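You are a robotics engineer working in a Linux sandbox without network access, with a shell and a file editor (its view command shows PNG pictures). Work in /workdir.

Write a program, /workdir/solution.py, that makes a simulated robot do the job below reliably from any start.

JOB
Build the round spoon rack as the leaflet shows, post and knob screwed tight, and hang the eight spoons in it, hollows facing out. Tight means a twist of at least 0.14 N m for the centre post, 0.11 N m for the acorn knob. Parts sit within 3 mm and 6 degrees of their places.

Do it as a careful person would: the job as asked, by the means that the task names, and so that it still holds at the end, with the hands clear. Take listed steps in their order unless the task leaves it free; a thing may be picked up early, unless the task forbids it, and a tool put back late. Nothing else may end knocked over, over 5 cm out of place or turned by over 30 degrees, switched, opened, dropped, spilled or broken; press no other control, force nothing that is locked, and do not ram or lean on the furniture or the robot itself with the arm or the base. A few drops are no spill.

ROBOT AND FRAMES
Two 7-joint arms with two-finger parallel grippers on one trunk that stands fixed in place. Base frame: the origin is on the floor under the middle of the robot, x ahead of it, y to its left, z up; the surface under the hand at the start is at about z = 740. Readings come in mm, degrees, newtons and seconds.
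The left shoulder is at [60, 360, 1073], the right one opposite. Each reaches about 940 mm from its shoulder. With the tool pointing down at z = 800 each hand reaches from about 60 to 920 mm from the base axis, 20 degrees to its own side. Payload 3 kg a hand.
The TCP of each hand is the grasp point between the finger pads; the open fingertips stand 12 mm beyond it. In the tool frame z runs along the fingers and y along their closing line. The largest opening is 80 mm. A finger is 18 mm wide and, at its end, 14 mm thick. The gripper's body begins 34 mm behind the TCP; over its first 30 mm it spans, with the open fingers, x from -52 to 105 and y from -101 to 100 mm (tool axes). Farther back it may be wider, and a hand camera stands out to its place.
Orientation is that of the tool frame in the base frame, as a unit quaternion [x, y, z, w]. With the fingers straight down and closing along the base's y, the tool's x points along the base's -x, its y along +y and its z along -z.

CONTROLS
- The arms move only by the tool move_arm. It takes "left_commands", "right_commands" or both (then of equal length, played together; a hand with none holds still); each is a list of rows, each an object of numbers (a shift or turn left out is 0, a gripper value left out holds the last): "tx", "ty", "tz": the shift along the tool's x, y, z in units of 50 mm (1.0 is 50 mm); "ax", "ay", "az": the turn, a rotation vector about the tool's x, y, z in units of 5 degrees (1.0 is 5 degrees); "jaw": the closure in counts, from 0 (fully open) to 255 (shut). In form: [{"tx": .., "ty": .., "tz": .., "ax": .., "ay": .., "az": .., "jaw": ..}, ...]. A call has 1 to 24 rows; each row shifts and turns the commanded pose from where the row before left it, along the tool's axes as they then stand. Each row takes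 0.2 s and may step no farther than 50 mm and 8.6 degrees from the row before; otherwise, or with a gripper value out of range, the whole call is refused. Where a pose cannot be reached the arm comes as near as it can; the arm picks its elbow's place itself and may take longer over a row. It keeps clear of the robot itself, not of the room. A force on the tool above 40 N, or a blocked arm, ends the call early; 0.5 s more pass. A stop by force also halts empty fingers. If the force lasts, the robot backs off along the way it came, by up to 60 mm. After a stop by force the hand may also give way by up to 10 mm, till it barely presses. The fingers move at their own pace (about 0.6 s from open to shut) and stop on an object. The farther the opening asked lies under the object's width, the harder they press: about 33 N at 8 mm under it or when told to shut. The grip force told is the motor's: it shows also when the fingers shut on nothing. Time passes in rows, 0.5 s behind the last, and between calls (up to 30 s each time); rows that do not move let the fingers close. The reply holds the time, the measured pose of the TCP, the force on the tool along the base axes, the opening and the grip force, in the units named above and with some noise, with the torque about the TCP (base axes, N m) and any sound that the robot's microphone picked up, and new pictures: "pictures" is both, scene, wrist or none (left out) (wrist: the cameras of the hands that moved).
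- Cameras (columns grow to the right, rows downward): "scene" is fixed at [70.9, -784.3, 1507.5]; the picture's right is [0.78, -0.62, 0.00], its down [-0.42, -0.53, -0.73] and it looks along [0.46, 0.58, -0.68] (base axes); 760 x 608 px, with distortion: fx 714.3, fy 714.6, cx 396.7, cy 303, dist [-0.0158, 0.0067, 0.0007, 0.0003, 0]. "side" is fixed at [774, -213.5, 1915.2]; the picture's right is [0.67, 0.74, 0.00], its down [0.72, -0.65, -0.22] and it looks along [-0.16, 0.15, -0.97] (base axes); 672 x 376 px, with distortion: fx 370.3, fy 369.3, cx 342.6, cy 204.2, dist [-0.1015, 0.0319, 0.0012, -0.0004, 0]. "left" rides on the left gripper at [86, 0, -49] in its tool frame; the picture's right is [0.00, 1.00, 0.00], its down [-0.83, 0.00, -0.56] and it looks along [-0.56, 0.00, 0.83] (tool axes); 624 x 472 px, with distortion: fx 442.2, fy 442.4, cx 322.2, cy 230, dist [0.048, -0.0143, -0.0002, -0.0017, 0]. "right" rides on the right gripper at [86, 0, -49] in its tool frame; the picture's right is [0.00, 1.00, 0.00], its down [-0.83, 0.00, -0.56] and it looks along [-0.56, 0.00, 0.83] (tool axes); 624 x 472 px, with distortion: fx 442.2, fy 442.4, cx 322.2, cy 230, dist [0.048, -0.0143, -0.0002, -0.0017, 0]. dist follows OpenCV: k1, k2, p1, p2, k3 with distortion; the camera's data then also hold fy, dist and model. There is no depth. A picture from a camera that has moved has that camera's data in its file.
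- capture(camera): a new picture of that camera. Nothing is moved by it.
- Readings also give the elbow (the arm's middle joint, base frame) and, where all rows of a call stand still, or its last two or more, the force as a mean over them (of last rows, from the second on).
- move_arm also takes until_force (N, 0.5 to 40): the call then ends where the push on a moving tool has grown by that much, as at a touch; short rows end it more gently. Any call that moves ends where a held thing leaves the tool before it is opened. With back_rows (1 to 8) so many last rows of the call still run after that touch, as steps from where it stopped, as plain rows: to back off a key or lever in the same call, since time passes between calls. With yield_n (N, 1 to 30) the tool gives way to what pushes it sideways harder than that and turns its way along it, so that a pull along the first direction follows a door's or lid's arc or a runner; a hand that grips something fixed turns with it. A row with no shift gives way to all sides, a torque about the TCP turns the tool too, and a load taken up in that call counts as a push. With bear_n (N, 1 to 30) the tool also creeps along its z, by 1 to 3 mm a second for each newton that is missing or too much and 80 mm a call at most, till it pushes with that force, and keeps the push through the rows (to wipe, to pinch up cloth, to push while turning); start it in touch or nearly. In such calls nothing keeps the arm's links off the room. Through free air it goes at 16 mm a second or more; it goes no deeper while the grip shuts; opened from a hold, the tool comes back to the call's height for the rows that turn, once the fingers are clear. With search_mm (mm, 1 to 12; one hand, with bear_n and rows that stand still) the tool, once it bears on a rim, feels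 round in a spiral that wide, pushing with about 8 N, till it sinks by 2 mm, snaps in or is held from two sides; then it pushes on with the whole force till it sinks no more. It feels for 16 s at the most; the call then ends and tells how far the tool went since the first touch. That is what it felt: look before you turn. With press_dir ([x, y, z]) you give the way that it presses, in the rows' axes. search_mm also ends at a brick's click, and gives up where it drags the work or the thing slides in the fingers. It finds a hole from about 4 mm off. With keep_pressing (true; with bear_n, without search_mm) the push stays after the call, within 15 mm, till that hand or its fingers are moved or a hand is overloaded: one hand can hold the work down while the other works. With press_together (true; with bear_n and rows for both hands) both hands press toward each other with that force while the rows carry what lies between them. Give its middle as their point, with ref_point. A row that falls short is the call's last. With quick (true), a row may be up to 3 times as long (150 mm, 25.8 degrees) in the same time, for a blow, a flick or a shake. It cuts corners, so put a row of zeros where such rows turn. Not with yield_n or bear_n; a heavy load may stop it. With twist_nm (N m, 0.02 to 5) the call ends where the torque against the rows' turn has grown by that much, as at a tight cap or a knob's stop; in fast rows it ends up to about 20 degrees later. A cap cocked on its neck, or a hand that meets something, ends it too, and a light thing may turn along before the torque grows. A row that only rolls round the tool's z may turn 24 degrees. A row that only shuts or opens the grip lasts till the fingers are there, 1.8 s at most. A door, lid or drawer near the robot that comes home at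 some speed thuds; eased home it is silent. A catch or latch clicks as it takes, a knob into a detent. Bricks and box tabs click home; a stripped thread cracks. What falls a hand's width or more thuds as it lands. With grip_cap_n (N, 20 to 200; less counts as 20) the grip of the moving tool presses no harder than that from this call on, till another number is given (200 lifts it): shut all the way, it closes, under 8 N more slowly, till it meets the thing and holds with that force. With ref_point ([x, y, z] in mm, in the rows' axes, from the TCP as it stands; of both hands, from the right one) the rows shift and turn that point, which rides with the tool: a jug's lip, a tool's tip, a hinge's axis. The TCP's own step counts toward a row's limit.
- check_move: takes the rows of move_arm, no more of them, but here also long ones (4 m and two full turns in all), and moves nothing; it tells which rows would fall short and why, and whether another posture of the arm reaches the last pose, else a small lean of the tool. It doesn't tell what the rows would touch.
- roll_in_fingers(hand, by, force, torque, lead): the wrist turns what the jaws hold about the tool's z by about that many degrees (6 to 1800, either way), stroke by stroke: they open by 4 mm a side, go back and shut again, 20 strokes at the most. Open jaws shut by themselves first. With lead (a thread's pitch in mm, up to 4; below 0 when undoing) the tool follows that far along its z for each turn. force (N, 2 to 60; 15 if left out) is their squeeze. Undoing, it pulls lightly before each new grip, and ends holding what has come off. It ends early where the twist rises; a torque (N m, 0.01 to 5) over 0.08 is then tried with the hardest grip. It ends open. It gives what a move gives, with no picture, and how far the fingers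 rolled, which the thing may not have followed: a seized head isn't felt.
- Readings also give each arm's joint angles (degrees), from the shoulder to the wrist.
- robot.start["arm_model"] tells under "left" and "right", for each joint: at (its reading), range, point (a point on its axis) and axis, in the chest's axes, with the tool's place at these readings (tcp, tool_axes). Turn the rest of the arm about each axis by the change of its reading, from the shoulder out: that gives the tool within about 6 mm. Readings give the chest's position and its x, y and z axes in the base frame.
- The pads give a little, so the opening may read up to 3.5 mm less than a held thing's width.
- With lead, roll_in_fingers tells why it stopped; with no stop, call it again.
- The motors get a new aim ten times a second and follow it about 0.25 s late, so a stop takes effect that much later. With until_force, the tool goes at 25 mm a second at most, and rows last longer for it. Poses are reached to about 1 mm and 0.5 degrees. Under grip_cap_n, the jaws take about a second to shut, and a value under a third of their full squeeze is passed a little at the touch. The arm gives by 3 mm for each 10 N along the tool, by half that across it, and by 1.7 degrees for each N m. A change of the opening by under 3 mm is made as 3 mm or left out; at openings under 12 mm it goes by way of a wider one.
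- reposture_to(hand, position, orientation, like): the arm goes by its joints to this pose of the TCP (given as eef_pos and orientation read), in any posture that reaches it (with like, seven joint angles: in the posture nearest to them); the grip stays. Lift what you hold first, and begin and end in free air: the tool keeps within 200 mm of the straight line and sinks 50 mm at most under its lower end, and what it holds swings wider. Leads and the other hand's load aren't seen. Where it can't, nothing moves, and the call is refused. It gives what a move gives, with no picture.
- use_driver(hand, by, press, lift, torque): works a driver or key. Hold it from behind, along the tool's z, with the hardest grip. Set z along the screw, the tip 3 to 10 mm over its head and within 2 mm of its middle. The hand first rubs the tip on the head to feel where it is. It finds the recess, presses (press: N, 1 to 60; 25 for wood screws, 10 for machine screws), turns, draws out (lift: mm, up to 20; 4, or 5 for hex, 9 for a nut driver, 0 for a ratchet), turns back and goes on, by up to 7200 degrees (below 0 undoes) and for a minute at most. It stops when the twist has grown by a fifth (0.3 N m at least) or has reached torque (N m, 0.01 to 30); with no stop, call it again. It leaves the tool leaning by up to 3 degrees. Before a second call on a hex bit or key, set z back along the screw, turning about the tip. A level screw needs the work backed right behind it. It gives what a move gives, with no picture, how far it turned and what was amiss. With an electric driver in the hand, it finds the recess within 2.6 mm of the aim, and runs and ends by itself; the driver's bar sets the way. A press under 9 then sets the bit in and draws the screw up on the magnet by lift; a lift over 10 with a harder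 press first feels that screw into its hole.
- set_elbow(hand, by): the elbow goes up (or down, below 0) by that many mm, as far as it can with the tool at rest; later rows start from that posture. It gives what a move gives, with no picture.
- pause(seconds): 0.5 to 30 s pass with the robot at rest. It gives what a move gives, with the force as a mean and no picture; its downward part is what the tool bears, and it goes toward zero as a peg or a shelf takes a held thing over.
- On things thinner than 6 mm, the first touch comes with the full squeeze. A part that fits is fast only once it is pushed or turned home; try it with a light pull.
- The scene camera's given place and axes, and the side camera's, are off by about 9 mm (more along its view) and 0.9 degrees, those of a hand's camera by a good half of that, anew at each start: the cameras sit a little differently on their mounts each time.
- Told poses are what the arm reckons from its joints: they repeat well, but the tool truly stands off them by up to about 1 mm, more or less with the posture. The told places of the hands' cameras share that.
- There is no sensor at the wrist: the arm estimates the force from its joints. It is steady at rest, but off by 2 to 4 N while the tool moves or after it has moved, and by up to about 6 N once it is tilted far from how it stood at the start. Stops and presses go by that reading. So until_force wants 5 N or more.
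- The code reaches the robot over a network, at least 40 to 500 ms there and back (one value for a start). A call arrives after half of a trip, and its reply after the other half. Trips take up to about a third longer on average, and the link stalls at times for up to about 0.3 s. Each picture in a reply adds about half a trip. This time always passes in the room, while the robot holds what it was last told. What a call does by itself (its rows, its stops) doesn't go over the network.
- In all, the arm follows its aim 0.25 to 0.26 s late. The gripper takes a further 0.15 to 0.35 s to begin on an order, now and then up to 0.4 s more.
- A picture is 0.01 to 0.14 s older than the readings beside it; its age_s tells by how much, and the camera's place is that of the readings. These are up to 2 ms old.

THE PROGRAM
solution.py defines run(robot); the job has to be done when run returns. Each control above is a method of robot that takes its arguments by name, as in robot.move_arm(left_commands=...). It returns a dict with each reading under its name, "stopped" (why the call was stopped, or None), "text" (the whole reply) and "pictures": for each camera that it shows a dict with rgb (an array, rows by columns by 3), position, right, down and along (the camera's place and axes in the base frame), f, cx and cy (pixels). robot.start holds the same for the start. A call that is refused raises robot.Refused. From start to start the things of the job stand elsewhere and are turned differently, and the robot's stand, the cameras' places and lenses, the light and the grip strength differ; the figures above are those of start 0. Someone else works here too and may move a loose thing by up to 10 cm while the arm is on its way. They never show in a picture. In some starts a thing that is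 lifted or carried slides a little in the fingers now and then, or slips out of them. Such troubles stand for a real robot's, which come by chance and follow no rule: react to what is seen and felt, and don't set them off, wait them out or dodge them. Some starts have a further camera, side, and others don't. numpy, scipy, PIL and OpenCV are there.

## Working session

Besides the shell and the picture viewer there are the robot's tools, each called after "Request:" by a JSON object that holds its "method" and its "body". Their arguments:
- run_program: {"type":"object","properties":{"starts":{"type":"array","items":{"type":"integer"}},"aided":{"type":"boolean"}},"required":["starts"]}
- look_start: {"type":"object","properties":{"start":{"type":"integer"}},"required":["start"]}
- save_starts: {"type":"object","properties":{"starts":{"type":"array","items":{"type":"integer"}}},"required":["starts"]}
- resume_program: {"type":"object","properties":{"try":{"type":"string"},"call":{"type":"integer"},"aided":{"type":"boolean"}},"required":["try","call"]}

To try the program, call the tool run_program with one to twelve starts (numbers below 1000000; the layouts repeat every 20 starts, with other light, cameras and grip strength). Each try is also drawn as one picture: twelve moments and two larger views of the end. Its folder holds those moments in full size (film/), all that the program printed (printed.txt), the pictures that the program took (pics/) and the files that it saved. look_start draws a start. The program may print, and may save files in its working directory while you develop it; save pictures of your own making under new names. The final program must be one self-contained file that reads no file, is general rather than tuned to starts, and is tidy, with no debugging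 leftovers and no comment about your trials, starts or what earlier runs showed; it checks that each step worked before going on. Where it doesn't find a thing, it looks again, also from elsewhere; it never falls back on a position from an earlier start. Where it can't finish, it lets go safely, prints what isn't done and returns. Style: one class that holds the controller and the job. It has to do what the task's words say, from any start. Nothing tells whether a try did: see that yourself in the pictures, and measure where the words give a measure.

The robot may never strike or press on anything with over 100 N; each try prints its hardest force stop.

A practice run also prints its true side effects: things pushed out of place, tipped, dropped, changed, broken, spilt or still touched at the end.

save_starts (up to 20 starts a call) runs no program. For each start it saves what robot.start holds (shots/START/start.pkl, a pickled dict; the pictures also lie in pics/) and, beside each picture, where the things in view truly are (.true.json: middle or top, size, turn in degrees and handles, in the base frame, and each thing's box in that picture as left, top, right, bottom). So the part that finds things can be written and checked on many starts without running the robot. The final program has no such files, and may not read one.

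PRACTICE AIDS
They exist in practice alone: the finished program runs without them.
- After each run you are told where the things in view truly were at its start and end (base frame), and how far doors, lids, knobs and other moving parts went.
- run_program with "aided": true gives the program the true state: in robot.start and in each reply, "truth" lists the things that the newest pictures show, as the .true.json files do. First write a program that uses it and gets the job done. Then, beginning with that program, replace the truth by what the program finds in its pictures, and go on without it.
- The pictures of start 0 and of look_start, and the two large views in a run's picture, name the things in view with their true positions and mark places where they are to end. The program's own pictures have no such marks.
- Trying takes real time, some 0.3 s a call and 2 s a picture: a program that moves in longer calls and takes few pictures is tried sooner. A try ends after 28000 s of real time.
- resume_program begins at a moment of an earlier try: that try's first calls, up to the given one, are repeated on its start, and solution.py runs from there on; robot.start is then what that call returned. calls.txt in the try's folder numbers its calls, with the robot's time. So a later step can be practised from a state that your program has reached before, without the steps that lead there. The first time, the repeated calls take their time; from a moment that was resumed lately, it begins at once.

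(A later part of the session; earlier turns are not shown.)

```bash
cd /workdir && cat src/30_motion.py src/40_look.py
```

```text
class Trouble(Exception):
    """A step did not work."""


class OutOfReach(Trouble):
    """A hand cannot get to where it is needed."""


class RackBuilder:
    """The controller of both arms and the job."""

    def __init__(self, robot):
        self.robot = robot
        self.now = robot.start
        self.arm = {hand: read_arm(robot.start, hand) for hand in HANDS}
        self.aim = {hand: self.pose(hand) for hand in HANDS}
        self.mount = {hand: np.zeros(6) for hand in HANDS}
        self.table = {}
        self.held = {hand: None for hand in HANDS}
        self.loose = {shape.name: [] for shape in KINDS}
        self.built = []
        self.rack = None
        self.leaflet = []
        self.ground = None
        self.stale = False
        self.random = np.random.default_rng(0)

    # ------------------------------------------------------------ readings and plain moves

    def pose(self, hand):
        return np.array(self.now[hand + "_eef_pos"]), Rotation.from_quat(self.now[hand + "_orientation"]).as_matrix()

    def posture(self, hand):
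        return np.array(self.now[hand + "_joint angles"])

    def width(self, hand):
        return self.now[hand + "_width"]

    def force(self, hand):
        return np.array(self.now[hand + "_contact_force"])

    def send(self, hand, rows, **options):
        """Plays rows on one hand and tells whether they ran to their end."""
        for first in range(0, len(rows), 24):
            self.now = self.robot.move_arm(**{hand + "_commands": rows[first:first + 24]}, **options)
            if self.now["stopped"]:
                break
        return not self.now["stopped"]

    def move(self, hand, position=None, axes=None, step=45.0, rest=0, **options):
        """Moves the tool in a straight line, step mm a row, and tells whether it got through."""
        start, start_axes = self.aim[hand]
        position = start if position is None else np.array(position, float)
        axes = start_axes if axes is None else axes
        swing = Rotation.from_matrix(start_axes.T @ axes).as_rotvec(degrees=True)
        count = max(1, int(np.ceil(max(length(position - start) / step, length(swing) / 8))))
        rows = []
        for row in range(count):
            frame = start_axes @ turn(swing, row / count)
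            values = np.r_[(position - start) @ frame / 50, swing / 5] / count
            rows.append(dict(zip(("tx", "ty", "tz", "ax", "ay", "az"), values.tolist())))
        through = self.send(hand, rows + [{}] * rest, **options)
        self.keep_aim(hand, position, axes)
        self.check_hold(hand)
        return through

    def check_hold(self, hand):
        held = self.held[hand]
        if held and self.width(hand) < held.width - 5:
            self.held[hand], self.stale = None, True
            raise Trouble(f"the {held.shape.name} slipped out of the {hand} hand")

    def keep_aim(self, hand, position, axes):
        """Takes the pose as the commanded one, but the measured pose where that lies far from it."""
        true_position, true_axes = self.pose(hand)
        askew = np.degrees(Rotation.from_matrix(axes.T @ true_axes).magnitude())
        self.aim[hand] = (position if length(true_position - position) < 2.5 else true_position,
                          axes if askew < 1.5 else true_axes)

    def shift(self, hand, offset, **options):
        return self.move(hand, self.aim[hand][0] + offset, **options)

    def home_in(self, hand, point, target, axes, heights):
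        """Brings a point of the tool frame down over the target, working off what the joints' friction leaves.

        Gives the position to command for the point to be at the target.
        """
        aim = target - axes @ point
        for height in heights:
            if not self.move(hand, aim + height * Z, axes, step=5, rest=1, until_force=14):
                raise Trouble(f"the {hand} hand met something on its way down")
            aim = aim + np.clip(target - placed(point, self.pose(hand)), -1.5, 1.5) * [1, 1, 0]
        return aim

    def lower(self, hand, goal, force):
        """Pushes down to the goal till it meets the force twice at one height; gives the way that is left."""
        height = np.inf
        for _ in range(5):
            through = self.move(hand, goal - 0.7 * force * Z, step=5, until_force=force)
            height, before = self.pose(hand)[0][2], height
            if through or before - height < 0.8 or height < goal[2] + 1:
                break
        return height - goal[2]

    def jaws(self, hand, width):
        self.send(hand, [{"jaw": float(np.clip(255 * (1 - width / 80), 0, 255))}])
        return self.width(hand)

    # ------------------------------------------------------------ ways through the room

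    def solids(self, but=()):
        """What stands on the table, but for the named kinds of loose parts and the rack."""
        things = [(shape, pose) for shape in KINDS if shape.name not in but for pose in self.loose[shape.name]]
        if "rack" not in but:
            things += [(shape, chained(self.rack, pose)) for shape, pose in self.built]
        return self.leaflet + [solid for shape, pose in things for solid in solids_of(shape, pose)]

    def carried(self, hand, opening=None):
        """Balls in the tool frame that cover the fingers and what they hold."""
        out = (self.width(hand) if opening is None else opening) / 2 + 7
        fingers = [(0, side * out, z, 9) for side in (-1, 1) for z in (3, -14, -30)]
        return fingers + (balls_of(self.held[hand].shape, self.held[hand].pose) if self.held[hand] else [])

    def clearance(self, hand, postures, extra=(), but=()):
        """The least gap in each posture to the table, the things on it, the trunk and the other arm."""
        centres, radii = body_balls(self.arm[hand], postures, extra)
        gaps = np.minimum(centres[..., 2] - TABLE, distance_to(drum([-30, 0], 190, 0, 1800), centres))
        low = centres[..., 2] - radii < TABLE + 330
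        for solid in self.solids(but):
            gaps[low] = np.minimum(gaps[low], distance_to(solid, centres[low]))
        other = OTHER[hand]
        if other not in but:
            (others,), other_radii = body_balls(self.arm[other], self.posture(other)[None], self.carried(other))
            apart = cdist(centres.reshape(-1, 3), others) - other_radii
            gaps = np.minimum(gaps, apart.min(1).reshape(gaps.shape))
        return (gaps - radii).min(1)

    def rate(self, hand, options, but=(), tries=10):
        """Ranks options (cost, poses) by how well the arm can pass through their poses in straight lines.

        The fingers and their load have to be clear only at the first pose. Gives (cost, number of the
        option, first posture) for each option that is in reach and clear.
        """
        arm, here = self.arm[hand], self.posture(hand)
        count = len(options) * tries
        seeds = arm.at + self.random.normal(size=(count, 7)) * [30, 20, 40, 20, 50, 25, 0]
        seeds[:, 6] = self.random.uniform(arm.low[6], arm.high[6], count)
        seeds[::tries] = here
        postures = np.clip(seeds, arm.low, arm.high)
        cost = np.repeat([float(option[0]) for option in options], tries)
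        for leg in range(len(options[0][1])):
            positions, axes = (np.repeat([option[1][leg][part] for option in options], tries, 0) for part in (0, 1))
            postures, miss = solve_postures(arm, positions, axes, postures, *((12,) if leg else (40, 0.5)))
            if not leg:
                first = postures
                cost += np.abs(first - here) @ JOINT_COST / 200 + (first[:, 2] / 60) ** 2
            room = np.minimum(postures - arm.low, arm.high - postures).min(1)
            gap = self.clearance(hand, postures, () if leg else self.carried(hand), but)
            cost += np.maximum(0, 25 - room) ** 2 / 100 + np.maximum(0, 30 - gap) ** 2 / (300 if leg else 100)
            cost[(miss > 1) | (room < 5) | (gap < 2)] = np.inf
        best = cost.reshape(-1, tries).argmin(1) + tries * np.arange(len(options))
        return sorted(((cost[i], i // tries, first[i]) for i in best if np.isfinite(cost[i])), key=lambda r: r[0])

    def reach(self, hand, options, but=()):
        """Takes the hand to the first pose of the best option, whose number it gives."""
        for _ in range(2):
            for _, number, posture in self.rate(hand, options, but)[:4]:
                if self.travel(hand, posture, options[number][1][0]):
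                    return number
        raise OutOfReach(f"the {hand} hand finds no way to {np.round(options[0][1][-1][0])}")

    def route(self, hand, goal):
        """Postures between which the joints can go straight from here to the goal, or None."""
        arm, here = self.arm[hand], self.posture(hand)
        carried = self.carried(hand)
        ends = np.minimum(25, self.clearance(hand, np.array([here, goal]), carried) - 2)

        def clear(a, b):
            way = np.linspace(a, b, int(np.abs(b - a).max() / 3) + 3)
            tcp = tool_poses(arm, np.r_[[here, goal], way])[0]
            gone = length(tcp[2:, None] - tcp[:2])
            return np.all(self.clearance(hand, way, carried) >= np.minimum(25, (ends + gone / 8).min(1)))

        def span(*stops):
            return length(np.diff([here, *stops, goal], axis=0) * JOINT_COST).sum()

        if clear(here, goal):
            return [goal]
        count = 150
        around = here + (goal - here) * self.random.choice([0, 0.25, 0.5, 0.75, 1], (count, 1))
        positions, axes = tool_poses(arm, around)
        positions += self.random.uniform([-1, -0.6, 0], [0.3, 0.6, 1.2], (count, 3)) * self.random.uniform(40, 300, (count, 1))
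        stops = solve_postures(arm, positions, axes, around, 12)[0]
        stops = np.clip(stops, arm.low + 6, arm.high - 6)
        stops = sorted(stops[self.clearance(hand, stops, carried) > 30], key=span)[:70]
        early, late = [], []
        for stop in stops:
            before, after = clear(here, stop), clear(stop, goal)
            if before and after:
                return [stop, goal]
            early += [stop] * bool(before)
            late += [stop] * bool(after)
        for a, b in sorted(product(early, late), key=lambda pair: span(*pair))[:150]:
            if clear(a, b):
                return [a, b, goal]
        return None

    def travel(self, hand, goal, pose):
        """Goes to a posture and its pose by a clear route, and tells whether it got there."""
        arm, stops = self.arm[hand], self.route(hand, goal)
        if stops is None:
            return False
        while stops:
            here = self.posture(hand)
            positions, axes = tool_poses(arm, np.linspace(here, stops[0], 9))
            bulge = length(positions - np.linspace(positions[0], positions[-1], 9)).max()
            if bulge < 60 and positions[:, 2].min() > min(positions[[0, -1], 2]) - 30:
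                position, orientation = pose if len(stops) == 1 else (positions[-1], axes[-1])
                try:
                    self.now = self.robot.reposture_to(
                        hand=hand, position=np.array(position, float).tolist(), like=stops[0].tolist(),
                        orientation=Rotation.from_matrix(orientation).as_quat().tolist())
                except self.robot.Refused:
                    if np.abs(stops[0] - here).max() < 20:
                        return False
                else:
                    self.keep_aim(hand, position, orientation)
                    self.check_hold(hand)
                    if self.now["stopped"]:
                        return False
                    stops.pop(0)
                    continue
            stops.insert(0, (here + stops[0]) / 2)
        return True

    def park(self, hand):
        place = np.array([330, 560 if hand == LEFT else -560, 1150.0])
        if length(self.pose(hand)[0] - place) > 20:
            self.reach(hand, [(0, [(place, facing(0))])])

    # ------------------------------------------------------------ looking

    def picture(self, hand):
        return self.robot.capture(camera=hand)["pictures"][hand]

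    def look(self, hand):
        return read_view(self.picture(hand), self.mount[hand], self.table[hand])

    def aim_camera(self, hand, target, distance, heading=None, lean=PLUMB):
        """Points the hand's camera at the target, as nearly in the wanted way as it can."""
        swings = (0, -30, 30, -60, 60, -90, 90) if heading is None else (0, -15, 15, -30, 30)
        self.reach(hand, [(abs(swing) / (60 if heading is None else 10) + abs(more_lean) / 8 + farther / 40,
                           [viewpoint(target, distance + farther, (heading or 0) + swing, lean + more_lean)])
                          for swing in swings for more_lean in (0, -12, -24) for farther in (0, 60, 120)])

    def sweep(self):
        """Pictures of the whole table, each with the hand that took it."""
        pictures = []
        for hand, rows in ((LEFT, (350, 50)), (RIGHT, (-200, -520))):
            self.park(OTHER[hand])
            for y, xs in zip(rows, ((420, 750), (750, 420))):
                for x in xs:
                    self.aim_camera(hand, np.array([x, y, TABLE]), 490, heading=0)
                    pictures.append((hand, self.picture(hand)))
        return pictures

    def read_views(self, pictures):
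        return [read_view(picture, self.mount[hand], self.table[hand]) for hand, picture in pictures]

    def spot(self, shape, views, middle, reach, slack=0.0):
        """Finds the loose parts of one kind around the middle and notes them in place of what was noted there."""
        taken = self.solids(but=(shape.name, "spindle") if shape is BLOCK else (shape.name,))
        poses = [pose for rests in shape.rests for pose in candidates(shape, views, rests, middle, reach)]
        poses = [pose for pose in poses
                 if all(distance_to(solid, placed(shape.middle, pose)) > 3 for solid in taken)]
        if shape is SPINDLE:
            poses += [(hole, np.eye(3)) for block in self.loose["block"] for hole in placed(BLOCK_HOLES, block)]
        found = recognise(shape, poses, views, slack)[:shape.count]
        unseen = [pose for pose in self.loose[shape.name]
                  if np.any(np.abs(placed(shape.middle, pose) - middle)[:2] > np.subtract(reach, 10))
                  and all(length(pose[0] - other[0]) > 20 for other in found)]
        self.loose[shape.name] = (found + unseen)[:shape.count]
        return found

    def take_stock(self, views):
        """Notes the loose parts and the free ground that views of the whole table show."""
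        self.loose = {shape.name: [] for shape in KINDS}
        mounted = [shape for shape, _ in self.built]
        for shape in KINDS:
            if sum(other is shape for other in mounted) < shape.count:
                self.spot(shape, views, WORKSPACE, EXTENT)
        places, maps = level_maps(views, TABLE, WORKSPACE, EXTENT, 4)
        self.ground = places, 4 * ndimage.distance_transform_edt(ndimage.binary_closing(maps["table"] > 0.5))

    def survey(self):
        """Calibrates both hand cameras and notes what lies on the table."""
        pictures = self.sweep()
        self.table = {hand: table_colour([picture for taker, picture in pictures if taker == hand]) for hand in HANDS}
        views = self.read_views(pictures)
        self.take_stock(views)
        for edge, axes in candidates(LEAFLET_EDGE, views, *LEAFLET_EDGE.rests, [800, -100], [220, 380])[:1]:
            leaning = axes @ turn(Y, 30)
            self.leaflet = [box(edge + 150 * leaning[:, 2], [8, 235, 160], leaning)]
        self.calibrate_camera(RIGHT, WHEEL, [8, 8, 0.5, 0.1, 0.1, 3])
        self.calibrate_camera(LEFT, SPOON, [8, 8, 6, 1, 1, 3])
        self.take_stock(self.read_views(pictures))

    def calibrate_camera(self, hand, shape, play):
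        """Works out the camera's mount from views of the marks on parts of one kind."""
        self.park(OTHER[hand])
        for _ in range(3):
            self.search(shape, hand, slack=8)
            poses = sorted(self.loose[shape.name], key=lambda pose: pose[0][0])[:4]
            target = np.mean([placed(shape.marks.mean(0), pose) for pose in poses], 0)
            sightings = []
            for distance, heading, lean in ((280, 0, PLUMB), (210, 60, 20), (220, 0, 0), (210, -70, 20), (170, 0, 28)):
                try:
                    self.aim_camera(hand, target, distance, heading, lean)
                except OutOfReach:
                    continue
                view = self.look(hand)
                matches = [match_on_table(shape, pose, view, slack=10) for pose in poses]
                sightings.append((view, [alike(shape, match.pose, pose) if match.marks >= 4 else None
                                         for match, pose in zip(matches, poses)]))
            result = calibrate(shape, poses, sightings, play)
            if result.met >= 36 and result.share > 0.85:
                self.mount[hand] = result.mount
                return
        raise Trouble(f"the {hand} camera could not be calibrated")

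    def search(self, shape, hand, near=None, slack=0.0, anywhere=False):
        """Looks for a kind of part from above where it was last seen, then all over the table."""
        known = self.loose[shape.name]
        if near is None and known:
            near = placed(shape.middle, known[0])
        if near is not None and not anywhere:
            for looker in (hand, OTHER[hand]):
                try:
                    self.park(OTHER[looker])
                    self.aim_camera(looker, np.r_[near[:2], TABLE], 360)
                except OutOfReach:
                    continue
                views = [self.look(looker)]
                if shape is SPINDLE:
                    self.spot(BLOCK, views, near, 170)
                if self.spot(shape, views, near, 130, slack):
                    return
                break
        self.take_stock(self.read_views(self.sweep()))
        if not self.loose[shape.name]:
            raise Trouble(f"no {shape.name} is to be seen")

    def see_load(self, hand, view):
        """Measures how the held part sits in the fingers."""
        held, tool = self.held[hand], self.pose(hand)
        pivot, best = chained(tool, (held.pivot, np.eye(3))), None
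        for slide, pitch in product((0, 5, -5, 11), (0, 4, -4, 9, -9)):
            guess = nudged(chained(tool, held.taken), np.r_[-slide * tool[1][2], 0, pitch, 0], pivot)
            match = fit(held.shape, guess, [view], LOAD_PLAY, pivot)
            match.worth = match.outline + match.marks / 10 - (abs(slide) + abs(pitch)) / 200
            best = match if best is None or match.worth > best.worth else best
            if best.worth > 0.75 + 0.3 * (held.shape is SPOON):
                break
        if convincing(held.shape, best):
            held.pose = relative(tool, best.pose)
        return best

    def see_rack(self, view, anew=False):
        """Measures where the mounted wheel is; anew, it may have been turned or shifted by any amount."""
        guess = self.rack
        if anew:
            guess = nail_pattern(WHEEL, view, guess[0][2], guess[0], 150) or guess
        halves = (0, 22.5) if anew else (0,)
        match = max((fit(WHEEL, (guess[0], guess[1] @ turn(Z, half)), [view], [3, 3, 0.3, 0, 0, 2]) for half in halves),
                    key=lambda match: match.marks)
        if match.marks < 5:
            return False
        self.rack = alike(WHEEL, (np.r_[match.pose[0][:2], TABLE + WHEEL_HEIGHT], match.pose[1]), self.rack)
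        return True

    def find_rack(self, hand=RIGHT):
        """Looks at the rack from above and gives the view."""
        self.park(OTHER[hand])
        for distance, heading in ((250, None), (380, 40), (380, -40)):
            self.aim_camera(hand, self.rack[0], distance, heading)
            view = self.look(hand)
            if self.see_rack(view, anew=True):
                return view
        raise Trouble("the wheel is not to be seen on its foot")
```

```bash
cd /workdir && cat src/50_hands.py src/60_job.py src/x_dev.py src/x3.py; cat mk.sh; cat tools.py
```

```text
    # ------------------------------------------------------------ taking, passing and setting down

    def close_on(self, hand, shape, pose, along, width):
        """Shuts the jaws on a part, which they centre between them, and checks that they hold it."""
        found = self.jaws(hand, 0)
        if not width - 7 < found < width + 1.5:
            self.jaws(hand, max(found, width) + 14)
            raise Trouble(f"the {hand} hand missed the {shape.name}")
        inside = relative(self.pose(hand), pose)
        pivot = placed(along * Z, inside)
        inside = inside[0] - pivot[1] * Y, inside[1]
        self.held[hand] = Record(shape=shape, pose=inside, taken=inside, pivot=pivot * [1, 0, 1], width=found, rest=pose)

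    def let_go(self, hand, lift, spare=14):
        self.held[hand], width = None, self.held[hand].width
        self.jaws(hand, width + spare)
        self.shift(hand, lift * Z, step=15)

    def grips(self, shape, pose):
        """The ways (cost, tool axes) to take a part from the table."""
        if is_upright(pose):
            return [(abs(heading) / 90, facing(heading)) for heading in range(-150, 181, 30)]
        heading = heading_of(pose[1][:, 2])
        return [(abs(lean) / 6 + abs(roll) / 5, turn(toward(heading), roll) @ facing(heading, lean))
                for lean in (0, 12, -12, 24) for roll in (0, 12, -12)]

    def grasp(self, hand, shape, pose, grips):
        """Takes a loose part from the table and lifts it."""
        along, width = shape.upper if is_upright(pose) else shape.lower
        hover = shape.height - along + 55 if is_upright(pose) else 85

        def grip_point(pose):
            point = placed(along * Z, pose)
            return point if is_upright(pose) else np.r_[point[:2], max(point[2] + 2.5, TABLE + 13.5)]

        self.jaws(hand, width + (11 if width < 20 else 18))
        options = [(cost, [(grip_point(pose) + hover * Z, axes), (grip_point(pose), axes)]) for cost, axes in grips]
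        axes = grips[self.reach(hand, options)][1]
        match = match_on_table(shape, pose, self.look(hand))
        if not convincing(shape, match):
            self.shift(hand, 60 * Z)
            self.search(shape, hand, placed(shape.middle, pose))
            raise Trouble(f"the {shape.name} is not where it was")
        if not is_upright(pose):
            axes = turn(Z, heading_of(match.pose[1][:, 2]) - heading_of(pose[1][:, 2])) @ axes
        self.loose[shape.name] = [match.pose if other is pose else other for other in self.loose[shape.name]]
        self.move(hand, grip_point(match.pose) + (hover - 30) * Z, axes, step=20)
        self.home_in(hand, np.zeros(3), grip_point(match.pose), axes, (14, 6, 0))
        if shape in (POST, KNOB) and is_upright(pose):
            self.jaws(hand, 0)
            self.jaws(hand, width + 18)
            self.move(hand, axes=turn(Z, 90 if self.posture(hand)[6] > -45 else -90) @ axes)
            self.shift(hand, grip_point(match.pose) - self.pose(hand)[0])
        self.close_on(hand, shape, match.pose, along, width)
        self.loose[shape.name] = [other for other in self.loose[shape.name] if other is not match.pose]
        self.shift(hand, 30 * Z, step=10)
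        self.shift(hand, (75 if shape is SPINDLE else 35) * Z, step=25)

    def tool_for(self, hand, target, heading):
        """The tool pose, as near the heading as the part allows, that holds it upright at the target."""
        held = self.held[hand]
        wanted = heading_of((target[1].T @ facing(heading) @ held.pose[1])[:, 0])
        axes = target[1] @ turn(Z, held.shape.step * np.round(wanted / held.shape.step)) @ held.pose[1].T
        return target[0] - axes @ held.pose[0], axes

    def free_spots(self, radius, near):
        """Some well spread places on the bare table with that much room, nearest first."""
        places, room = self.ground
        places = places[::3, ::3][room[::3, ::3] > radius]
        for solid in self.solids():
            places = places[distance_to(solid, places + (solid.centre[2] - TABLE) * Z) > radius]
        axis = (self.rack or self.loose["foot"][0])[0]
        places = places[length((places - axis)[:, :2]) > 170 + radius]
        spots = []
        while len(places) and len(spots) < 12:
            spots.append(places[length((places - near)[:, :2]).argmin()])
            places = places[length(places - spots[-1]) > 45]
        return spots

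    def put_down(self, hand, near, rests):
        """Lays the held part on a free spot in one of the ways (cost, height, axes) and notes it there."""
        held = self.held[hand]
        shape = held.shape
        options, poses = [], []
        for spot in self.free_spots(max(shape.radius + 15, 30 + shape.height / 3), near):
            for cost, height, axes in rests:
                poses.append((np.r_[(spot - axes @ (shape.height / 2 * Z))[:2], height], axes))
                tool = axes @ held.pose[1].T
                down = poses[-1][0] - tool @ held.pose[0]
                options.append((cost + length((spot - near)[:2]) / 150, [(down + 70 * Z, tool), (down, tool)]))
        if not options:
            raise Trouble("the table has no free spot")
        number = self.reach(hand, options)
        down = options[number][1][1][0]
        self.move(hand, down + 22 * Z, step=20)
        if self.lower(hand, down, 6) > 8:
            raise Trouble(f"the {shape.name} met something on the table")
        self.loose[shape.name].insert(0, poses[number])
        self.let_go(hand, shape.height + 10 if is_upright(poses[number]) else 60, spare=20)

    def stand(self, hand, near):
        """Sets the held part upright on the table."""
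        level = np.zeros(3), np.eye(3)
        self.put_down(hand, near, [(abs(heading) / 90, TABLE, self.tool_for(hand, level, heading)[1] @ self.held[hand].pose[1])
                                   for heading in range(-135, 181, 45)])

    def bring_near(self, shape, pose):
        """Moves a lying part to where the left hand can take it the right way round."""
        heading = heading_of(pose[1][:, 2])
        grips = self.grips(shape, pose)
        grips += [(cost, turn(Z, 180) @ axes) for cost, axes in grips]
        for hand in (RIGHT, LEFT):
            try:
                self.park(OTHER[hand])
                self.grasp(hand, shape, pose, grips)
            except OutOfReach:
                continue
            place, axes = self.held[hand].rest
            self.see_load(hand, self.look(hand))
            return self.put_down(hand, np.array([480, 60, TABLE]), [
                (abs(wanted + 30) / 60, place[2], turn(Z, wanted - heading) @ axes) for wanted in range(-120, 61, 30)])
        raise OutOfReach(f"no hand can get at the {shape.name}")

    def present(self):
        """Holds the left hand's part upright where the right one can take it; gives the right hand's ways to it."""
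        held = self.held[LEFT]
        places, room = self.ground
        options, takes = [], []
        for x, y, z in product((400, 480, 560, 640), (0, 100, 200, 300), (915, 960)):
            if room.flat[length(places[..., :2] - [x, y]).argmin()] == 0 and x < self.table_edge() + 70:
                continue
            for heading in (-130, -105, -80):
                axes = facing(heading, -90)
                part_axes = turn(Z, heading_of((axes @ held.pose[1])[:, 0]))
                axes = part_axes @ held.pose[1].T
                place = np.array([x, y, z])
                options.append(((z - 915) / 30, [(place, axes), (place - 90 * axes[:, 2], axes)]))
                takes.append((heading, chained((place, axes), held.pose)))
        best = self.rate(LEFT, options, but=(RIGHT,), tries=5)[:24]
        if best:
            both = self.rate(RIGHT, [(cost, self.takes(held.shape, *takes[number])[0][1]) for cost, number, _ in best],
                             but=(LEFT,))
            for _, rank, _ in both[:4]:
                _, number, posture = best[rank]
                if self.travel(LEFT, posture, options[number][1][0]):
                    return takes[number][0]
        raise OutOfReach(f"the hands find no place to pass the {held.shape.name}")

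    def table_edge(self):
        places, room = self.ground
        return places[..., 0][room > 30].min() - 30

    def takes(self, shape, heading, pose):
        """The right hand's ways (cost, poses) to take a part from above that the left one points toward the heading."""
        along = max(shape.upper[0], shape.lower[0] + 27)
        point, up = placed(along * Z, pose), pose[1][:, 2]
        backs = [(0, pose[1][:, 0])] if shape is SPOON else [
            (abs(swing) / 20, unit(np.cross(np.cross(up, toward(heading + swing)), up))) for swing in (0, 25, -25, 50, -50)]
        return [(cost, [(point + (shape.height - along + 50) * up, axes), (point, axes)])
                for cost, back in backs for axes in [np.array([back, np.cross(back, up), -up]).T]]

    def hand_over(self):
        """Passes a part that the left hand took lying to the right hand, upright."""
        shape = self.held[LEFT].shape
        self.park(RIGHT)
        self.jaws(RIGHT, shape.upper[1] + 20)
        heading = self.present()
        self.see_load(LEFT, self.look(LEFT))
        held = self.held[LEFT]
        pose = chained(self.pose(LEFT), held.pose)
        options = self.takes(shape, heading, pose)
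        point, axes = options[self.reach(RIGHT, options)][1][1]
        self.move(RIGHT, point - (shape.height - shape.upper[0] + 20) * axes[:, 2], step=20)
        self.home_in(RIGHT, np.zeros(3), point, axes, (10, 0))
        self.close_on(RIGHT, shape, pose, (point - pose[0]) @ pose[1][:, 2], shape.upper[1])
        self.held[LEFT] = None
        self.jaws(LEFT, held.width + 22)
        self.shift(LEFT, -90 * self.aim[LEFT][1][:, 2], step=25)
        self.park(LEFT)

    def next_part(self, shape):
        """The pose of the loose part of a kind that is to be taken next."""
        if self.stale or not self.loose[shape.name]:
            self.stale = False
            self.search(shape, RIGHT, anywhere=True)
        return min(self.loose[shape.name], key=lambda pose: pose[0][0] + pose[0][1] / 10)

    def fetch(self, shape):
        """Gets a part upright into the right hand, however it rests."""
        if not self.held[RIGHT] and not self.held[LEFT]:
            pose = self.next_part(shape)
            hand = RIGHT if is_upright(pose) else LEFT
            self.park(OTHER[hand])
            try:
                self.grasp(hand, shape, pose, self.grips(shape, pose))
            except OutOfReach:
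                if hand == RIGHT:
                    raise
                self.bring_near(shape, pose)
                raise Trouble(f"the {shape.name} had to be moved first")
        if self.held[LEFT]:
            self.hand_over()

    def upend(self, shape):
        """Sees to it that the post or the knob stands on the table."""
        if self.held[RIGHT] or self.held[LEFT] or not is_upright(self.next_part(shape)):
            self.fetch(shape)
            self.stand(RIGHT, np.array([self.table_edge() + 110, -20, TABLE]))

    # ------------------------------------------------------------ the steps of the leaflet

    def come_over(self, hand, target, headings, gates):
        """Carries the held part over its place by way of one of the gates (offsets); gives the tool's heading."""
        tools = [(cost, heading, self.tool_for(hand, target, heading)) for cost, heading in headings]
        options = [(cost + more, [(place + gate, axes), (place + gate[2] / 2 * Z, axes), (place, axes)])
                   for cost, _, (place, axes) in tools for more, gate in gates]
        return tools[self.reach(hand, options) // len(gates)][1]

    def insert(self, hand, target, heading, depth, force, offset=(0, 0)):
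        """Sets the held part into its place, which it enters depth mm higher; gives the way that is left."""
        point, (_, axes) = self.held[hand].pose[0], self.tool_for(hand, target, heading)
        aim = self.home_in(hand, point, target[0] + axes[:, :2] @ offset + depth * Z, axes, (12, 7, 3)) - depth * Z
        gap = self.lower(hand, aim, 8)
        if force > 8 and gap < depth - 2.5:
            gap = self.lower(hand, aim, force)
        return gap

    def mount_wheel(self):
        self.park(LEFT)
        if self.held[RIGHT]:
            self.stand(RIGHT, self.held[RIGHT].rest[0])
        self.search(FOOT, RIGHT)
        seat = self.loose["foot"][0][0] + WHEEL_HEIGHT * Z
        headings = range(-60, 61, 20)
        heading = headings[self.reach(RIGHT, [
            (abs(heading) / 30, [(seat + height * Z, facing(heading)) for height in (90, 26)]) for heading in headings])]
        posture = self.posture(RIGHT)
        match = match_on_table(FOOT, self.loose["foot"][0], self.look(RIGHT))
        if not convincing(FOOT, match):
            raise Trouble("the foot is not where it was")
        self.loose["foot"] = [match.pose]
        target = match.pose[0] + WHEEL_HEIGHT * Z, np.eye(3)
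        self.fetch(WHEEL)
        self.come_over(RIGHT, target, [(0, heading)], [(0, (STUD_LENGTH + 35) * Z)])
        self.see_load(RIGHT, self.look(RIGHT))
        gap = self.insert(RIGHT, target, heading, STUD_LENGTH, 8)
        if gap > STUD_LENGTH - 6:
            self.send(RIGHT, [{}] * 3, bear_n=8, search_mm=7)
            self.aim[RIGHT] = self.pose(RIGHT)
            gap = self.lower(RIGHT, np.r_[self.aim[RIGHT][0][:2], self.tool_for(RIGHT, target, heading)[0][2]], 8)
        if abs(gap) > 3:
            self.shift(RIGHT, (STUD_LENGTH + 35 - gap) * Z, step=10)
            raise Trouble("the wheel did not go onto the stud")
        self.rack = target[0], turn(Z, heading_of(chained(self.pose(RIGHT), self.held[RIGHT].pose)[1][:, 0]))
        self.built = [(FOOT, (-WHEEL_HEIGHT * Z, np.eye(3))), (WHEEL, (np.zeros(3), np.eye(3)))]
        self.loose["foot"] = []
        self.let_go(RIGHT, 70, spare=20)

    def twist(self, degrees, push, **options):
        """Turns the right hand clockwise while it pushes; gives how far it turned."""
        before = self.pose(RIGHT)[1]
        count = int(np.ceil(degrees / 10))
        self.send(RIGHT, [{"az": degrees / count / 5}] * count, bear_n=push, **options)
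        self.aim[RIGHT] = self.pose(RIGHT)
        return (heading_of((before.T @ self.pose(RIGHT)[1])[:, 0]) + 20) % 360 - 20

    def screw_on(self, shape, height):
        """Screws the post or the knob down to its height above the wheel's underside."""
        if not self.held[RIGHT]:
            self.upend(shape)
            self.fetch(shape)
        self.see_load(RIGHT, self.look(RIGHT))
        target = chained(self.rack, (height * Z, np.eye(3)))
        headings = range(-180, 180, 15)
        options = []
        for heading in headings:
            place, axes = self.tool_for(RIGHT, target, heading)
            options.append((0, [(place + 45 * Z, axes)] + [(place, turn(Z, -swing) @ axes) for swing in range(0, 241, 60)]))
        heading = headings[self.reach(RIGHT, options)]
        view = self.look(RIGHT)
        if not self.see_rack(view):
            self.find_rack()
            raise Trouble("the rack is not where it was")
        self.see_load(RIGHT, view)
        target = chained(self.rack, (height * Z, np.eye(3)))
        point, (_, axes) = self.held[RIGHT].pose[0], self.tool_for(RIGHT, target, heading)
        aim = self.home_in(RIGHT, point, target[0] + THREAD * Z, axes, (12, 7, 3))
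        self.send(RIGHT, [{}] * 4, bear_n=6)
        top = self.pose(RIGHT)[0][2]
        width = self.held[RIGHT].width
        total = self.twist(220, 6)
        log("top", top, aim[2], top - self.pose(RIGHT)[0][2])
        self.held[RIGHT] = None
        for _ in range(9):
            self.jaws(RIGHT, width + 12)
            self.move(RIGHT, np.r_[aim[:2], self.pose(RIGHT)[0][2]], axes)
            self.jaws(RIGHT, 0)
            gone = self.twist(220, 10, twist_nm=0.17)
            total += gone
            log("stroke", gone, total, top - self.pose(RIGHT)[0][2])
            if gone < 200 and total > 1200:
                break
        for _ in range(3):
            log("again", self.twist(20, 10, twist_nm=0.17), top - self.pose(RIGHT)[0][2])
        self.jaws(RIGHT, width + 14)
        self.shift(RIGHT, 70 * Z, step=15)
        self.built.append((shape, (height * Z, np.eye(3))))
        self.find_rack()

    def attempt(self, step, *arguments):
        return step(*arguments)


# ================================================================ dev harness
import pickle, functools, os, time as _time, traceback as _tb
np.set_printoptions(precision=1, suppress=True, linewidth=250)
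_LOG = open('log.txt', 'w', buffering=1)
_S = Record(calls=0, depth=0, pics=0, b=None)
def _fmt(v):
    if isinstance(v, Record):
        if hasattr(v, 'pieces'): return v.name
        if hasattr(v, 'picture'): return 'view%s' % v.picture.get('n', '')
        return '{' + ' '.join(f'{k}={_fmt(x)}' for k, x in vars(v).items()) + '}'
    if isinstance(v, np.ndarray):
        if v.shape == (3, 3):
            return f'<x{heading_of(v[:,0]):.1f} z{np.round(v[:,2]*57.3,1).tolist()}>'
        return str(np.round(v, 2 if v.size == 6 else 1).tolist()) if v.size < 10 else f'arr{v.shape}'
    if isinstance(v, (list, tuple)): return '(' + ','.join(_fmt(x) for x in v[:8]) + ('..' if len(v) > 8 else '') + ')'
    if isinstance(v, (float, np.floating)): return f'{v:.2f}'
    return str(v)
def log(*a): _LOG.write(f'{_S.calls:4d} ' + ' ' * _S.depth + ' '.join(_fmt(x) for x in a) + '\n')
class _Robot:
    def __init__(s, r): s.r = r; s.start = r.start; s.Refused = r.Refused
    def __getattr__(s, n):
        def call(**k):
            try: out = getattr(s.r, n)(**k)
            except s.Refused as e: log('REFUSED', n, str(e)[:150]); raise
            _S.calls += 1
            if n == 'capture':
                _S.pics += 1; p = out['pictures'][k['camera']]; p['n'] = _S.calls
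                pickle.dump((k['camera'], {**p, 'rgb': cv2.imencode('.jpg', p['rgb'], [1, 97, cv2.IMWRITE_JPEG_SAMPLING_FACTOR, cv2.IMWRITE_JPEG_SAMPLING_FACTOR_444])[1]}, _S.b.mount[k['camera']] if k['camera'] in HANDS else 0, _S.b.table.get(k['camera'])), open(f'p{_S.calls}.pkl', 'wb'))
                return out
            h = k.get('hand') or ('left' if 'left_commands' in k else 'right')
            snd = [l for l in out['text'].split('\n') if 'sound' in l or 'hear' in l]
            o = {a: b for a, b in k.items() if a not in ('hand', 'position', 'orientation', 'like') and 'commands' not in a}
            _LOG.write(f"{_S.calls:4d} " + ' ' * _S.depth + f". {n[:4]} {h[0]} {out[h+'_eef_pos']} F{out[h+'_contact_force']} Tz{out[h+'_wrist_torque'][2]} w{out[h+'_width']} q{np.round(out[h+'_joint angles']).astype(int).tolist()} t{out['time']} {o or ''} {'STOP '+out['stopped'][:110] if out['stopped'] else ''} {snd or ''}\n")
            return out
        return call
def _wrap(f, name, method=True):
    @functools.wraps(f)
    def g(*a, **k):
        args = a[1:] if method else a
        if method and name in CHECKPOINTS:
            st = {n: v for n, v in vars(a[0]).items() if n not in ('robot', 'now', 'arm')}
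            st['built'] = [(s.name, p) for s, p in st['built']]
            st['held'] = {h: v and {**vars(v), 'shape': v.shape.name} for h, v in st['held'].items()}
            pickle.dump(st, open(f'ck{_S.calls}.pkl', 'wb'))
        if method: log('>', name, *args, *[f'{n}={_fmt(v)}' for n, v in k.items()])
        _S.depth += 1
        try: out = f(*a, **k)
        except Trouble as e: _S.depth -= 1; log('!', name, type(e).__name__, e); raise
        _S.depth -= 1
        if out is not None: log('<', name, *([] if method else args[:1]), '=', out)
        return out
    return g
CHECKPOINTS = ('attempt',)
_QUIET = 'grips tool_for takes table_edge free_spots pose posture width force send move keep_aim check_hold shift jaws solids carried clearance rate route travel picture look read_views reach park aim_camera sweep __init__'.split()
for _n, _f in list(vars(RackBuilder).items()):
    if callable(_f) and _n not in _QUIET: setattr(RackBuilder, _n, _wrap(_f, _n))
for _n in ('calibrate', 'match_on_table'): globals()[_n] = _wrap(globals()[_n], _n, False)
def builder(robot, resume=None):
    b = _S.b = RackBuilder(_Robot(robot))
    if resume:
        st = pickle.load(open(f'/workdir/runs/{resume[0]}/ck{resume[1]}.pkl', 'rb')); K = {s.name: s for s in KINDS}
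        st['built'] = [(K[n], p) for n, p in st['built']]
        st['held'] = {h: v and Record(**{**v, 'shape': K[v['shape']]}) for h, v in st['held'].items()}
        vars(b).update(st); _S.calls = resume[1]
    return b
def run(robot):
    b=builder(robot)
    b.attempt(b.survey); b.attempt(b.upend,POST); b.attempt(b.upend,KNOB); b.attempt(b.mount_wheel); b.attempt(b.screw_on,POST,POST_HEIGHT)
#!/bin/sh
cd /workdir/src; cat [0-9]*.py "$@" > ../solution.py; cd ..; python3 -m py_compile solution.py
import json,glob,pickle,sys,os,time
from PIL import Image
for f in ('00_head','10_geom','15_parts','20_vision'): exec(open(f'/workdir/src/{f}.py').read())
np.set_printoptions(precision=2,suppress=True,linewidth=200)
def pic(f):
    f=f.replace('.png','').replace('.json','')
    d={k:np.array(v) if isinstance(v,list) else v for k,v in json.load(open(f+'.json')).items()}; d['rgb']=np.array(Image.open(f+'.png').convert('RGB')); d['file']=f; return d
def pics(run,cam='*'):
    fs=sorted(glob.glob(f'/workdir/runs/{run}/pics/*_{cam}.png'),key=lambda f:int(os.path.basename(f).split('_')[0]))
    return [pic(f) for f in fs if f.endswith(('left.png','right.png')) and not os.path.basename(f).startswith('000')]
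def grid(ims,cols,out='/workdir/v/a.png',sc=1):
    ims=[np.clip(i,0,255).astype(np.uint8) for i in ims]; ims=[np.dstack([i]*3) if i.ndim==2 else i for i in ims]
    h=max(i.shape[0] for i in ims); w=max(i.shape[1] for i in ims); rows=-(-len(ims)//cols)
    M=np.zeros((rows*h,cols*w,3),np.uint8)
    for k,i in enumerate(ims): M[k//cols*h:k//cols*h+i.shape[0],k%cols*w:k%cols*w+i.shape[1]]=i
    Image.fromarray(cv2.resize(M,None,fx=sc,fy=sc,interpolation=cv2.INTER_AREA if sc<1 else cv2.INTER_CUBIC)).save(out)
def draw(view,items,S=1,crop=None,gamma=1):
    im=cv2.resize(np.clip(255*(view.picture['rgb']/255.)**gamma,0,255).astype(np.uint8),None,fx=S,fy=S,interpolation=cv2.INTER_CUBIC)
    for shape,pose in items:
        _,px,_=outline(shape,pose,view)
        for p in px: cv2.circle(im,tuple(((p*S+(S-1)/2)*16).astype(int)),8 if S<3 else 16,(0,255,0),-1,cv2.LINE_AA,4)
        for p in project(view,placed(shape.marks,pose)):
            if abs(p).max()<3000: cv2.circle(im,tuple(((p*S+(S-1)/2)*16).astype(int)),16,(0,255,255),-1,cv2.LINE_AA,4)
    if crop is not None:
        c=np.concatenate([outline(sh,po,view)[1] for sh,po in items]); 
        if len(c):
            lo=np.maximum(0,(c.min(0)-crop)*S).astype(int); hi=((c.max(0)+crop)*S).astype(int); im=im[lo[1]:hi[1],lo[0]:hi[0]]
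    return im
D0={'right':np.r_[2.02,-1.39,15.85,0.116,-0.984,0.32],'left':np.r_[2.69,-1.22,6.38,-0.3,-0.29,0.31]}
def pk(run,name):
    d=pickle.load(open(f'/workdir/runs/{run}_start0/{name}.pkl','rb')); return d
def V0(run,name,hand='right'):
    d=pk(run,name); return read_view(d,D0[hand],TC[hand])
TC={'right':table_colour([pk('003','k0'),pk('003','p0')]),'left':table_colour([pk('017','a0')])}
def rect(view,origin,u,v,ur,vr,S=5,step=10):
    us=np.arange(ur[0],ur[1],1/S); vs=np.arange(vr[1],vr[0],-1/S)
    P=origin+us[None,:,None]*u+vs[:,None,None]*v
    im=sample(view.picture['rgb'],project(view,P)).copy(); im=np.uint8(255*(im/255.)**.7)
    for a in range(int(np.ceil(ur[0]/step))*step,ur[1],step):
        x=int((a-ur[0])*S); im[::3,x]=(0,255,255); cv2.putText(im,str(a),(x+1,10),0,.35,(255,255,0),1)
    for a in range(int(np.ceil(vr[0]/step))*step,vr[1],step):
        y=min(int((vr[1]-a)*S),len(im)-1); im[y,::3]=(0,255,255); cv2.putText(im,str(a),(1,y-1),0,.35,(255,255,0),1)
    return im
```

```bash
cd /workdir && ls runs | tail -5; ls runs/024_start0; tail -60 runs/024_start0/log.txt | cut -c1-250; cat runs/024_start0/printed.txt | tail -20
```

```text
022_start0
023_start100
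023_start102
023_start107
024_start0
calls.txt
ck0.pkl
ck46.pkl
film
film.png
log.txt
p13.pkl
p15.pkl
p17.pkl
p19.pkl
p21.pkl
p23.pkl
p25.pkl
p27.pkl
p29.pkl
p3.pkl
p31.pkl
p36.pkl
p38.pkl
p40.pkl
p42.pkl
p44.pkl
p46.pkl
p49.pkl
p5.pkl
p60.pkl
p7.pkl
p9.pkl
pics
printed.txt
solution.py
  46     < match_on_table knob = {pose=([567.9, -96.5, 756.0],<x-1.9 z[-56.7, 1.9, -8.0]>) marks=0 outline=0.64}
  46     < match_on_table knob = {pose=([555.1, -96.9, 740.0],<x0.0 z[0.0, 0.0, 57.3]>) marks=0 outline=0.43}
  46    < spot = (([567.9, -96.5, 756.0],<x-1.9 z[-56.7, 1.9, -8.0]>))
  46    > spot spindle (view3,view5,view7,view9,view13,view15,view17,view19) [580.0, -100.0, 740.0] (380,680)
  46     < match_on_table spindle = {pose=([460.4, 207.0, 746.5],<x7.8 z[56.8, 7.7, 0.0]>) marks=0 outline=0.65}
  46     < match_on_table spindle = {pose=([777.7, 144.8, 746.5],<x143.6 z[-46.1, 34.0, 0.0]>) marks=0 outline=0.59}
  46     < match_on_table spindle = {pose=([464.5, 154.5, 746.5],<x7.8 z[56.8, 7.8, 0.0]>) marks=0 outline=0.65}
  46     < match_on_table spindle = {pose=([452.1, 265.6, 746.5],<x8.1 z[56.7, 8.0, 0.0]>) marks=0 outline=0.65}
  46     < match_on_table spindle = {pose=([750.7, 168.7, 746.5],<x152.8 z[-51.0, 26.2, 0.0]>) marks=0 outline=0.26}
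  46     < match_on_table spindle = {pose=([479.4, 96.6, 746.5],<x7.5 z[56.8, 7.5, 0.0]>) marks=0 outline=0.67}
  46     < match_on_table spindle = {pose=([781.9, 201.9, 746.5],<x141.8 z[-45.0, 35.5, 0.0]>) marks=0 outline=0.71}
  46     < match_on_table spindle = {pose=([502.3, 159.5, 746.5],<x8.1 z[56.7, 8.1, 0.0]>) marks=0 outline=0.60}
  46     < match_on_table spindle = {pose=([469.5, 267.9, 746.5],<x8.3 z[56.7, 8.3, 0.0]>) marks=0 outline=0.65}
  46     < match_on_table spindle = {pose=([854.4, 296.5, 746.5],<x141.8 z[-45.1, 35.4, 0.0]>) marks=0 outline=0.69}
  46     < match_on_table spindle = {pose=([816.5, 251.0, 746.5],<x142.3 z[-45.4, 35.0, 0.0]>) marks=0 outline=0.69}
  46     < match_on_table spindle = {pose=([503.6, 99.5, 746.5],<x8.3 z[56.7, 8.2, 0.0]>) marks=0 outline=0.69}
  46     < match_on_table spindle = {pose=([796.4, 190.6, 746.5],<x141.9 z[-45.1, 35.3, 0.0]>) marks=0 outline=0.69}
  46     < match_on_table spindle = {pose=([485.7, 157.1, 746.5],<x8.4 z[56.7, 8.3, 0.0]>) marks=0 outline=0.68}
  46     < match_on_table spindle = {pose=([521.3, -342.8, 746.0],<x0.0 z[0.0, 0.0, 57.3]>) marks=0 outline=0.63}
  46     < match_on_table spindle = {pose=([477.6, -335.6, 746.0],<x0.0 z[0.0, 0.0, 57.3]>) marks=0 outline=0.90}
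  46     < match_on_table spindle = {pose=([528.0, -301.2, 746.0],<x0.0 z[0.0, 0.0, 57.3]>) marks=0 outline=0.63}
  46     < match_on_table spindle = {pose=([484.7, -294.1, 746.0],<x0.0 z[0.0, 0.0, 57.3]>) marks=0 outline=0.91}
  46     < match_on_table spindle = {pose=([535.3, -259.7, 746.0],<x0.0 z[0.0, 0.0, 57.3]>) marks=0 outline=0.76}
  46     < match_on_table spindle = {pose=([491.7, -252.6, 746.0],<x0.0 z[0.0, 0.0, 57.3]>) marks=0 outline=0.95}
  46     < match_on_table spindle = {pose=([542.2, -218.4, 746.0],<x0.0 z[0.0, 0.0, 57.3]>) marks=0 outline=0.70}
  46     < match_on_table spindle = {pose=([498.6, -211.0, 746.0],<x0.0 z[0.0, 0.0, 57.3]>) marks=0 outline=0.86}
  46    < spot = (([491.7, -252.6, 746.0],<x0.0 z[0.0, 0.0, 57.3]>),([484.7, -294.1, 746.0],<x0.0 z[0.0, 0.0, 57.3]>),([477.6, -335.6, 746.0],<x0.0 z[0.0, 0.0, 57.3]>),([498.6, -211.0, 746.0],<x0.0 z[0.0, 0.0, 57.3]>),([535.3, -259.7, 746.0],<x0.0 z[
  46 > attempt <bound method RackBuilder.upend of <<run_path>.RackBuilder object at 0x7f1c86559d30>> post
  46  > upend post
  46   > next_part post
  46   < next_part = ([585.7, 42.2, 754.0],<x-145.0 z[-46.9, -32.9, 0.0]>)
  46   > fetch post
  46    > next_part post
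  46    < next_part = ([585.7, 42.2, 754.0],<x-145.0 z[-46.9, -32.9, 0.0]>)
  46    > grasp left post ([585.7, 42.2, 754.0],<x-145.0 z[-46.9, -32.9, 0.0]>) ((0.00,<x35.0 z[0.0, 0.0, -57.3]>),(2.40,<x35.0 z[6.8, -9.8, -56.0]>),(2.40,<x35.0 z[-6.8, 9.8, -56.0]>),(2.00,<x35.0 z[9.8, 6.8, -56.0]>),(4.40,<x37.5 z[16.4, -2.7, -54.
  47     . move l [539.6, 186.6, 852.1] F[1.0, 0.1, 0.7] Tz0.02 w46.1 q[19, 27, -1, 114, 9, 67, 12] t78.8   
  48     . repo l [580.5, 39.2, 841.6] F[-0.1, 0.4, -0.3] Tz-0.04 w46.1 q[27, 30, 5, 114, -4, 37, -111] t82.6   
  49     < match_on_table post = {pose=([586.0, 40.2, 754.0],<x-144.8 z[-46.9, -33.0, 0.0]>) marks=0 outline=0.94}
  50     . move l [580.9, 37.2, 812.0] F[-1.6, 0.8, -0.4] Tz0.24 w46.1 q[27, 33, 5, 113, -4, 34, -110] t83.9   
  50     > home_in left [0.0, 0.0, 0.0] [581.1, 36.7, 756.5] <x35.2 z[0.0, 0.0, -57.3]> (14,6,0)
  51      . move l [581.0, 37.4, 770.9] F[-0.6, 1.6, 0.1] Tz0.11 w46.1 q[27, 39, 5, 111, -5, 30, -110] t86.5 {'until_force': 14}  
  52      . move l [581.3, 36.9, 762.3] F[-0.4, 2.3, 0.1] Tz-0.01 w46.1 q[27, 40, 4, 111, -6, 30, -109] t87.8 {'until_force': 14}  
  53      . move l [581.4, 36.9, 756.5] F[-0.4, 2.2, 0.2] Tz0.22 w46.1 q[27, 41, 4, 110, -6, 29, -109] t89.0 {'until_force': 14}  
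  53     < home_in = [580.8, 35.8, 756.5]
  53     > close_on left post ([586.0, 40.2, 754.0],<x-144.8 z[-46.9, -33.0, 0.0]>) 6 28
  54      . move l [581.0, 36.5, 756.6] F[-0.4, 2.5, 0.0] Tz0.11 w26.9 q[27, 41, 4, 111, -6, 29, -109] t90.9   
  55     . move l [580.8, 36.3, 786.2] F[1.0, 1.7, -1.0] Tz0.03 w26.9 q[27, 37, 5, 112, -6, 32, -109] t92.3   
  56     . move l [580.9, 35.9, 821.3] F[-0.2, 2.7, -0.6] Tz-0.01 w26.9 q[26, 32, 6, 113, -5, 35, -109] t93.4   
  56    > hand_over
  57     . move r [329.8, -560.4, 1150.1] F[-0.5, 2.7, 0.3] Tz-0.01 w48.0 q[-20, -42, -13, 144, -9, 77, -28] t94.6   
  57     > present
  58      . repo l [457.3, 33.6, 897.8] F[1.4, 2.0, 0.9] Tz-0.14 w26.9 q[18, 25, 2, 124, 66, 78, -139] t97.4   
  59      . repo l [480.2, 0.3, 915.6] F[2.0, 2.0, 2.7] Tz-0.4 w26.9 q[18, 29, 1, 126, 94, 88, -155] t98.9   
  59     < present = -105
  60     > see_load left view60
  60     < see_load = {pose=([479.9, -0.6, 906.6],<x-104.8 z[-0.2, 0.0, 57.3]>) marks=0 outline=0.62 worth=0.59}
  60    ! hand_over OutOfReach the right hand finds no way to [480.  -1. 950.]
  60   ! fetch OutOfReach the right hand finds no way to [480.  -1. 950.]
  60  ! upend OutOfReach the right hand finds no way to [480.  -1. 950.]
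  60 ! attempt OutOfReach the right hand finds no way to [480.  -1. 950.]
    try: out = f(*a, **k)
               ~^^^^^^^^^
  File "solution.py", line 1178, in upend
    self.fetch(shape)
    ~~~~~~~~~~^^^^^^^
  File "solution.py", line 1331, in g
    try: out = f(*a, **k)
               ~^^^^^^^^^
  File "solution.py", line 1173, in fetch
    self.hand_over()
    ~~~~~~~~~~~~~~^^
  File "solution.py", line 1331, in g
    try: out = f(*a, **k)
               ~^^^^^^^^^
  File "solution.py", line 1143, in hand_over
    point, axes = options[self.reach(RIGHT, options)][1][1]
                          ~~~~~~~~~~^^^^^^^^^^^^^^^^
  File "solution.py", line 751, in reach
    raise OutOfReach(f"the {hand} hand finds no way to {np.round(options[0][1][-1][0])}")
<run_path>.OutOfReach: the right hand finds no way to [480.  -1. 950.]
```

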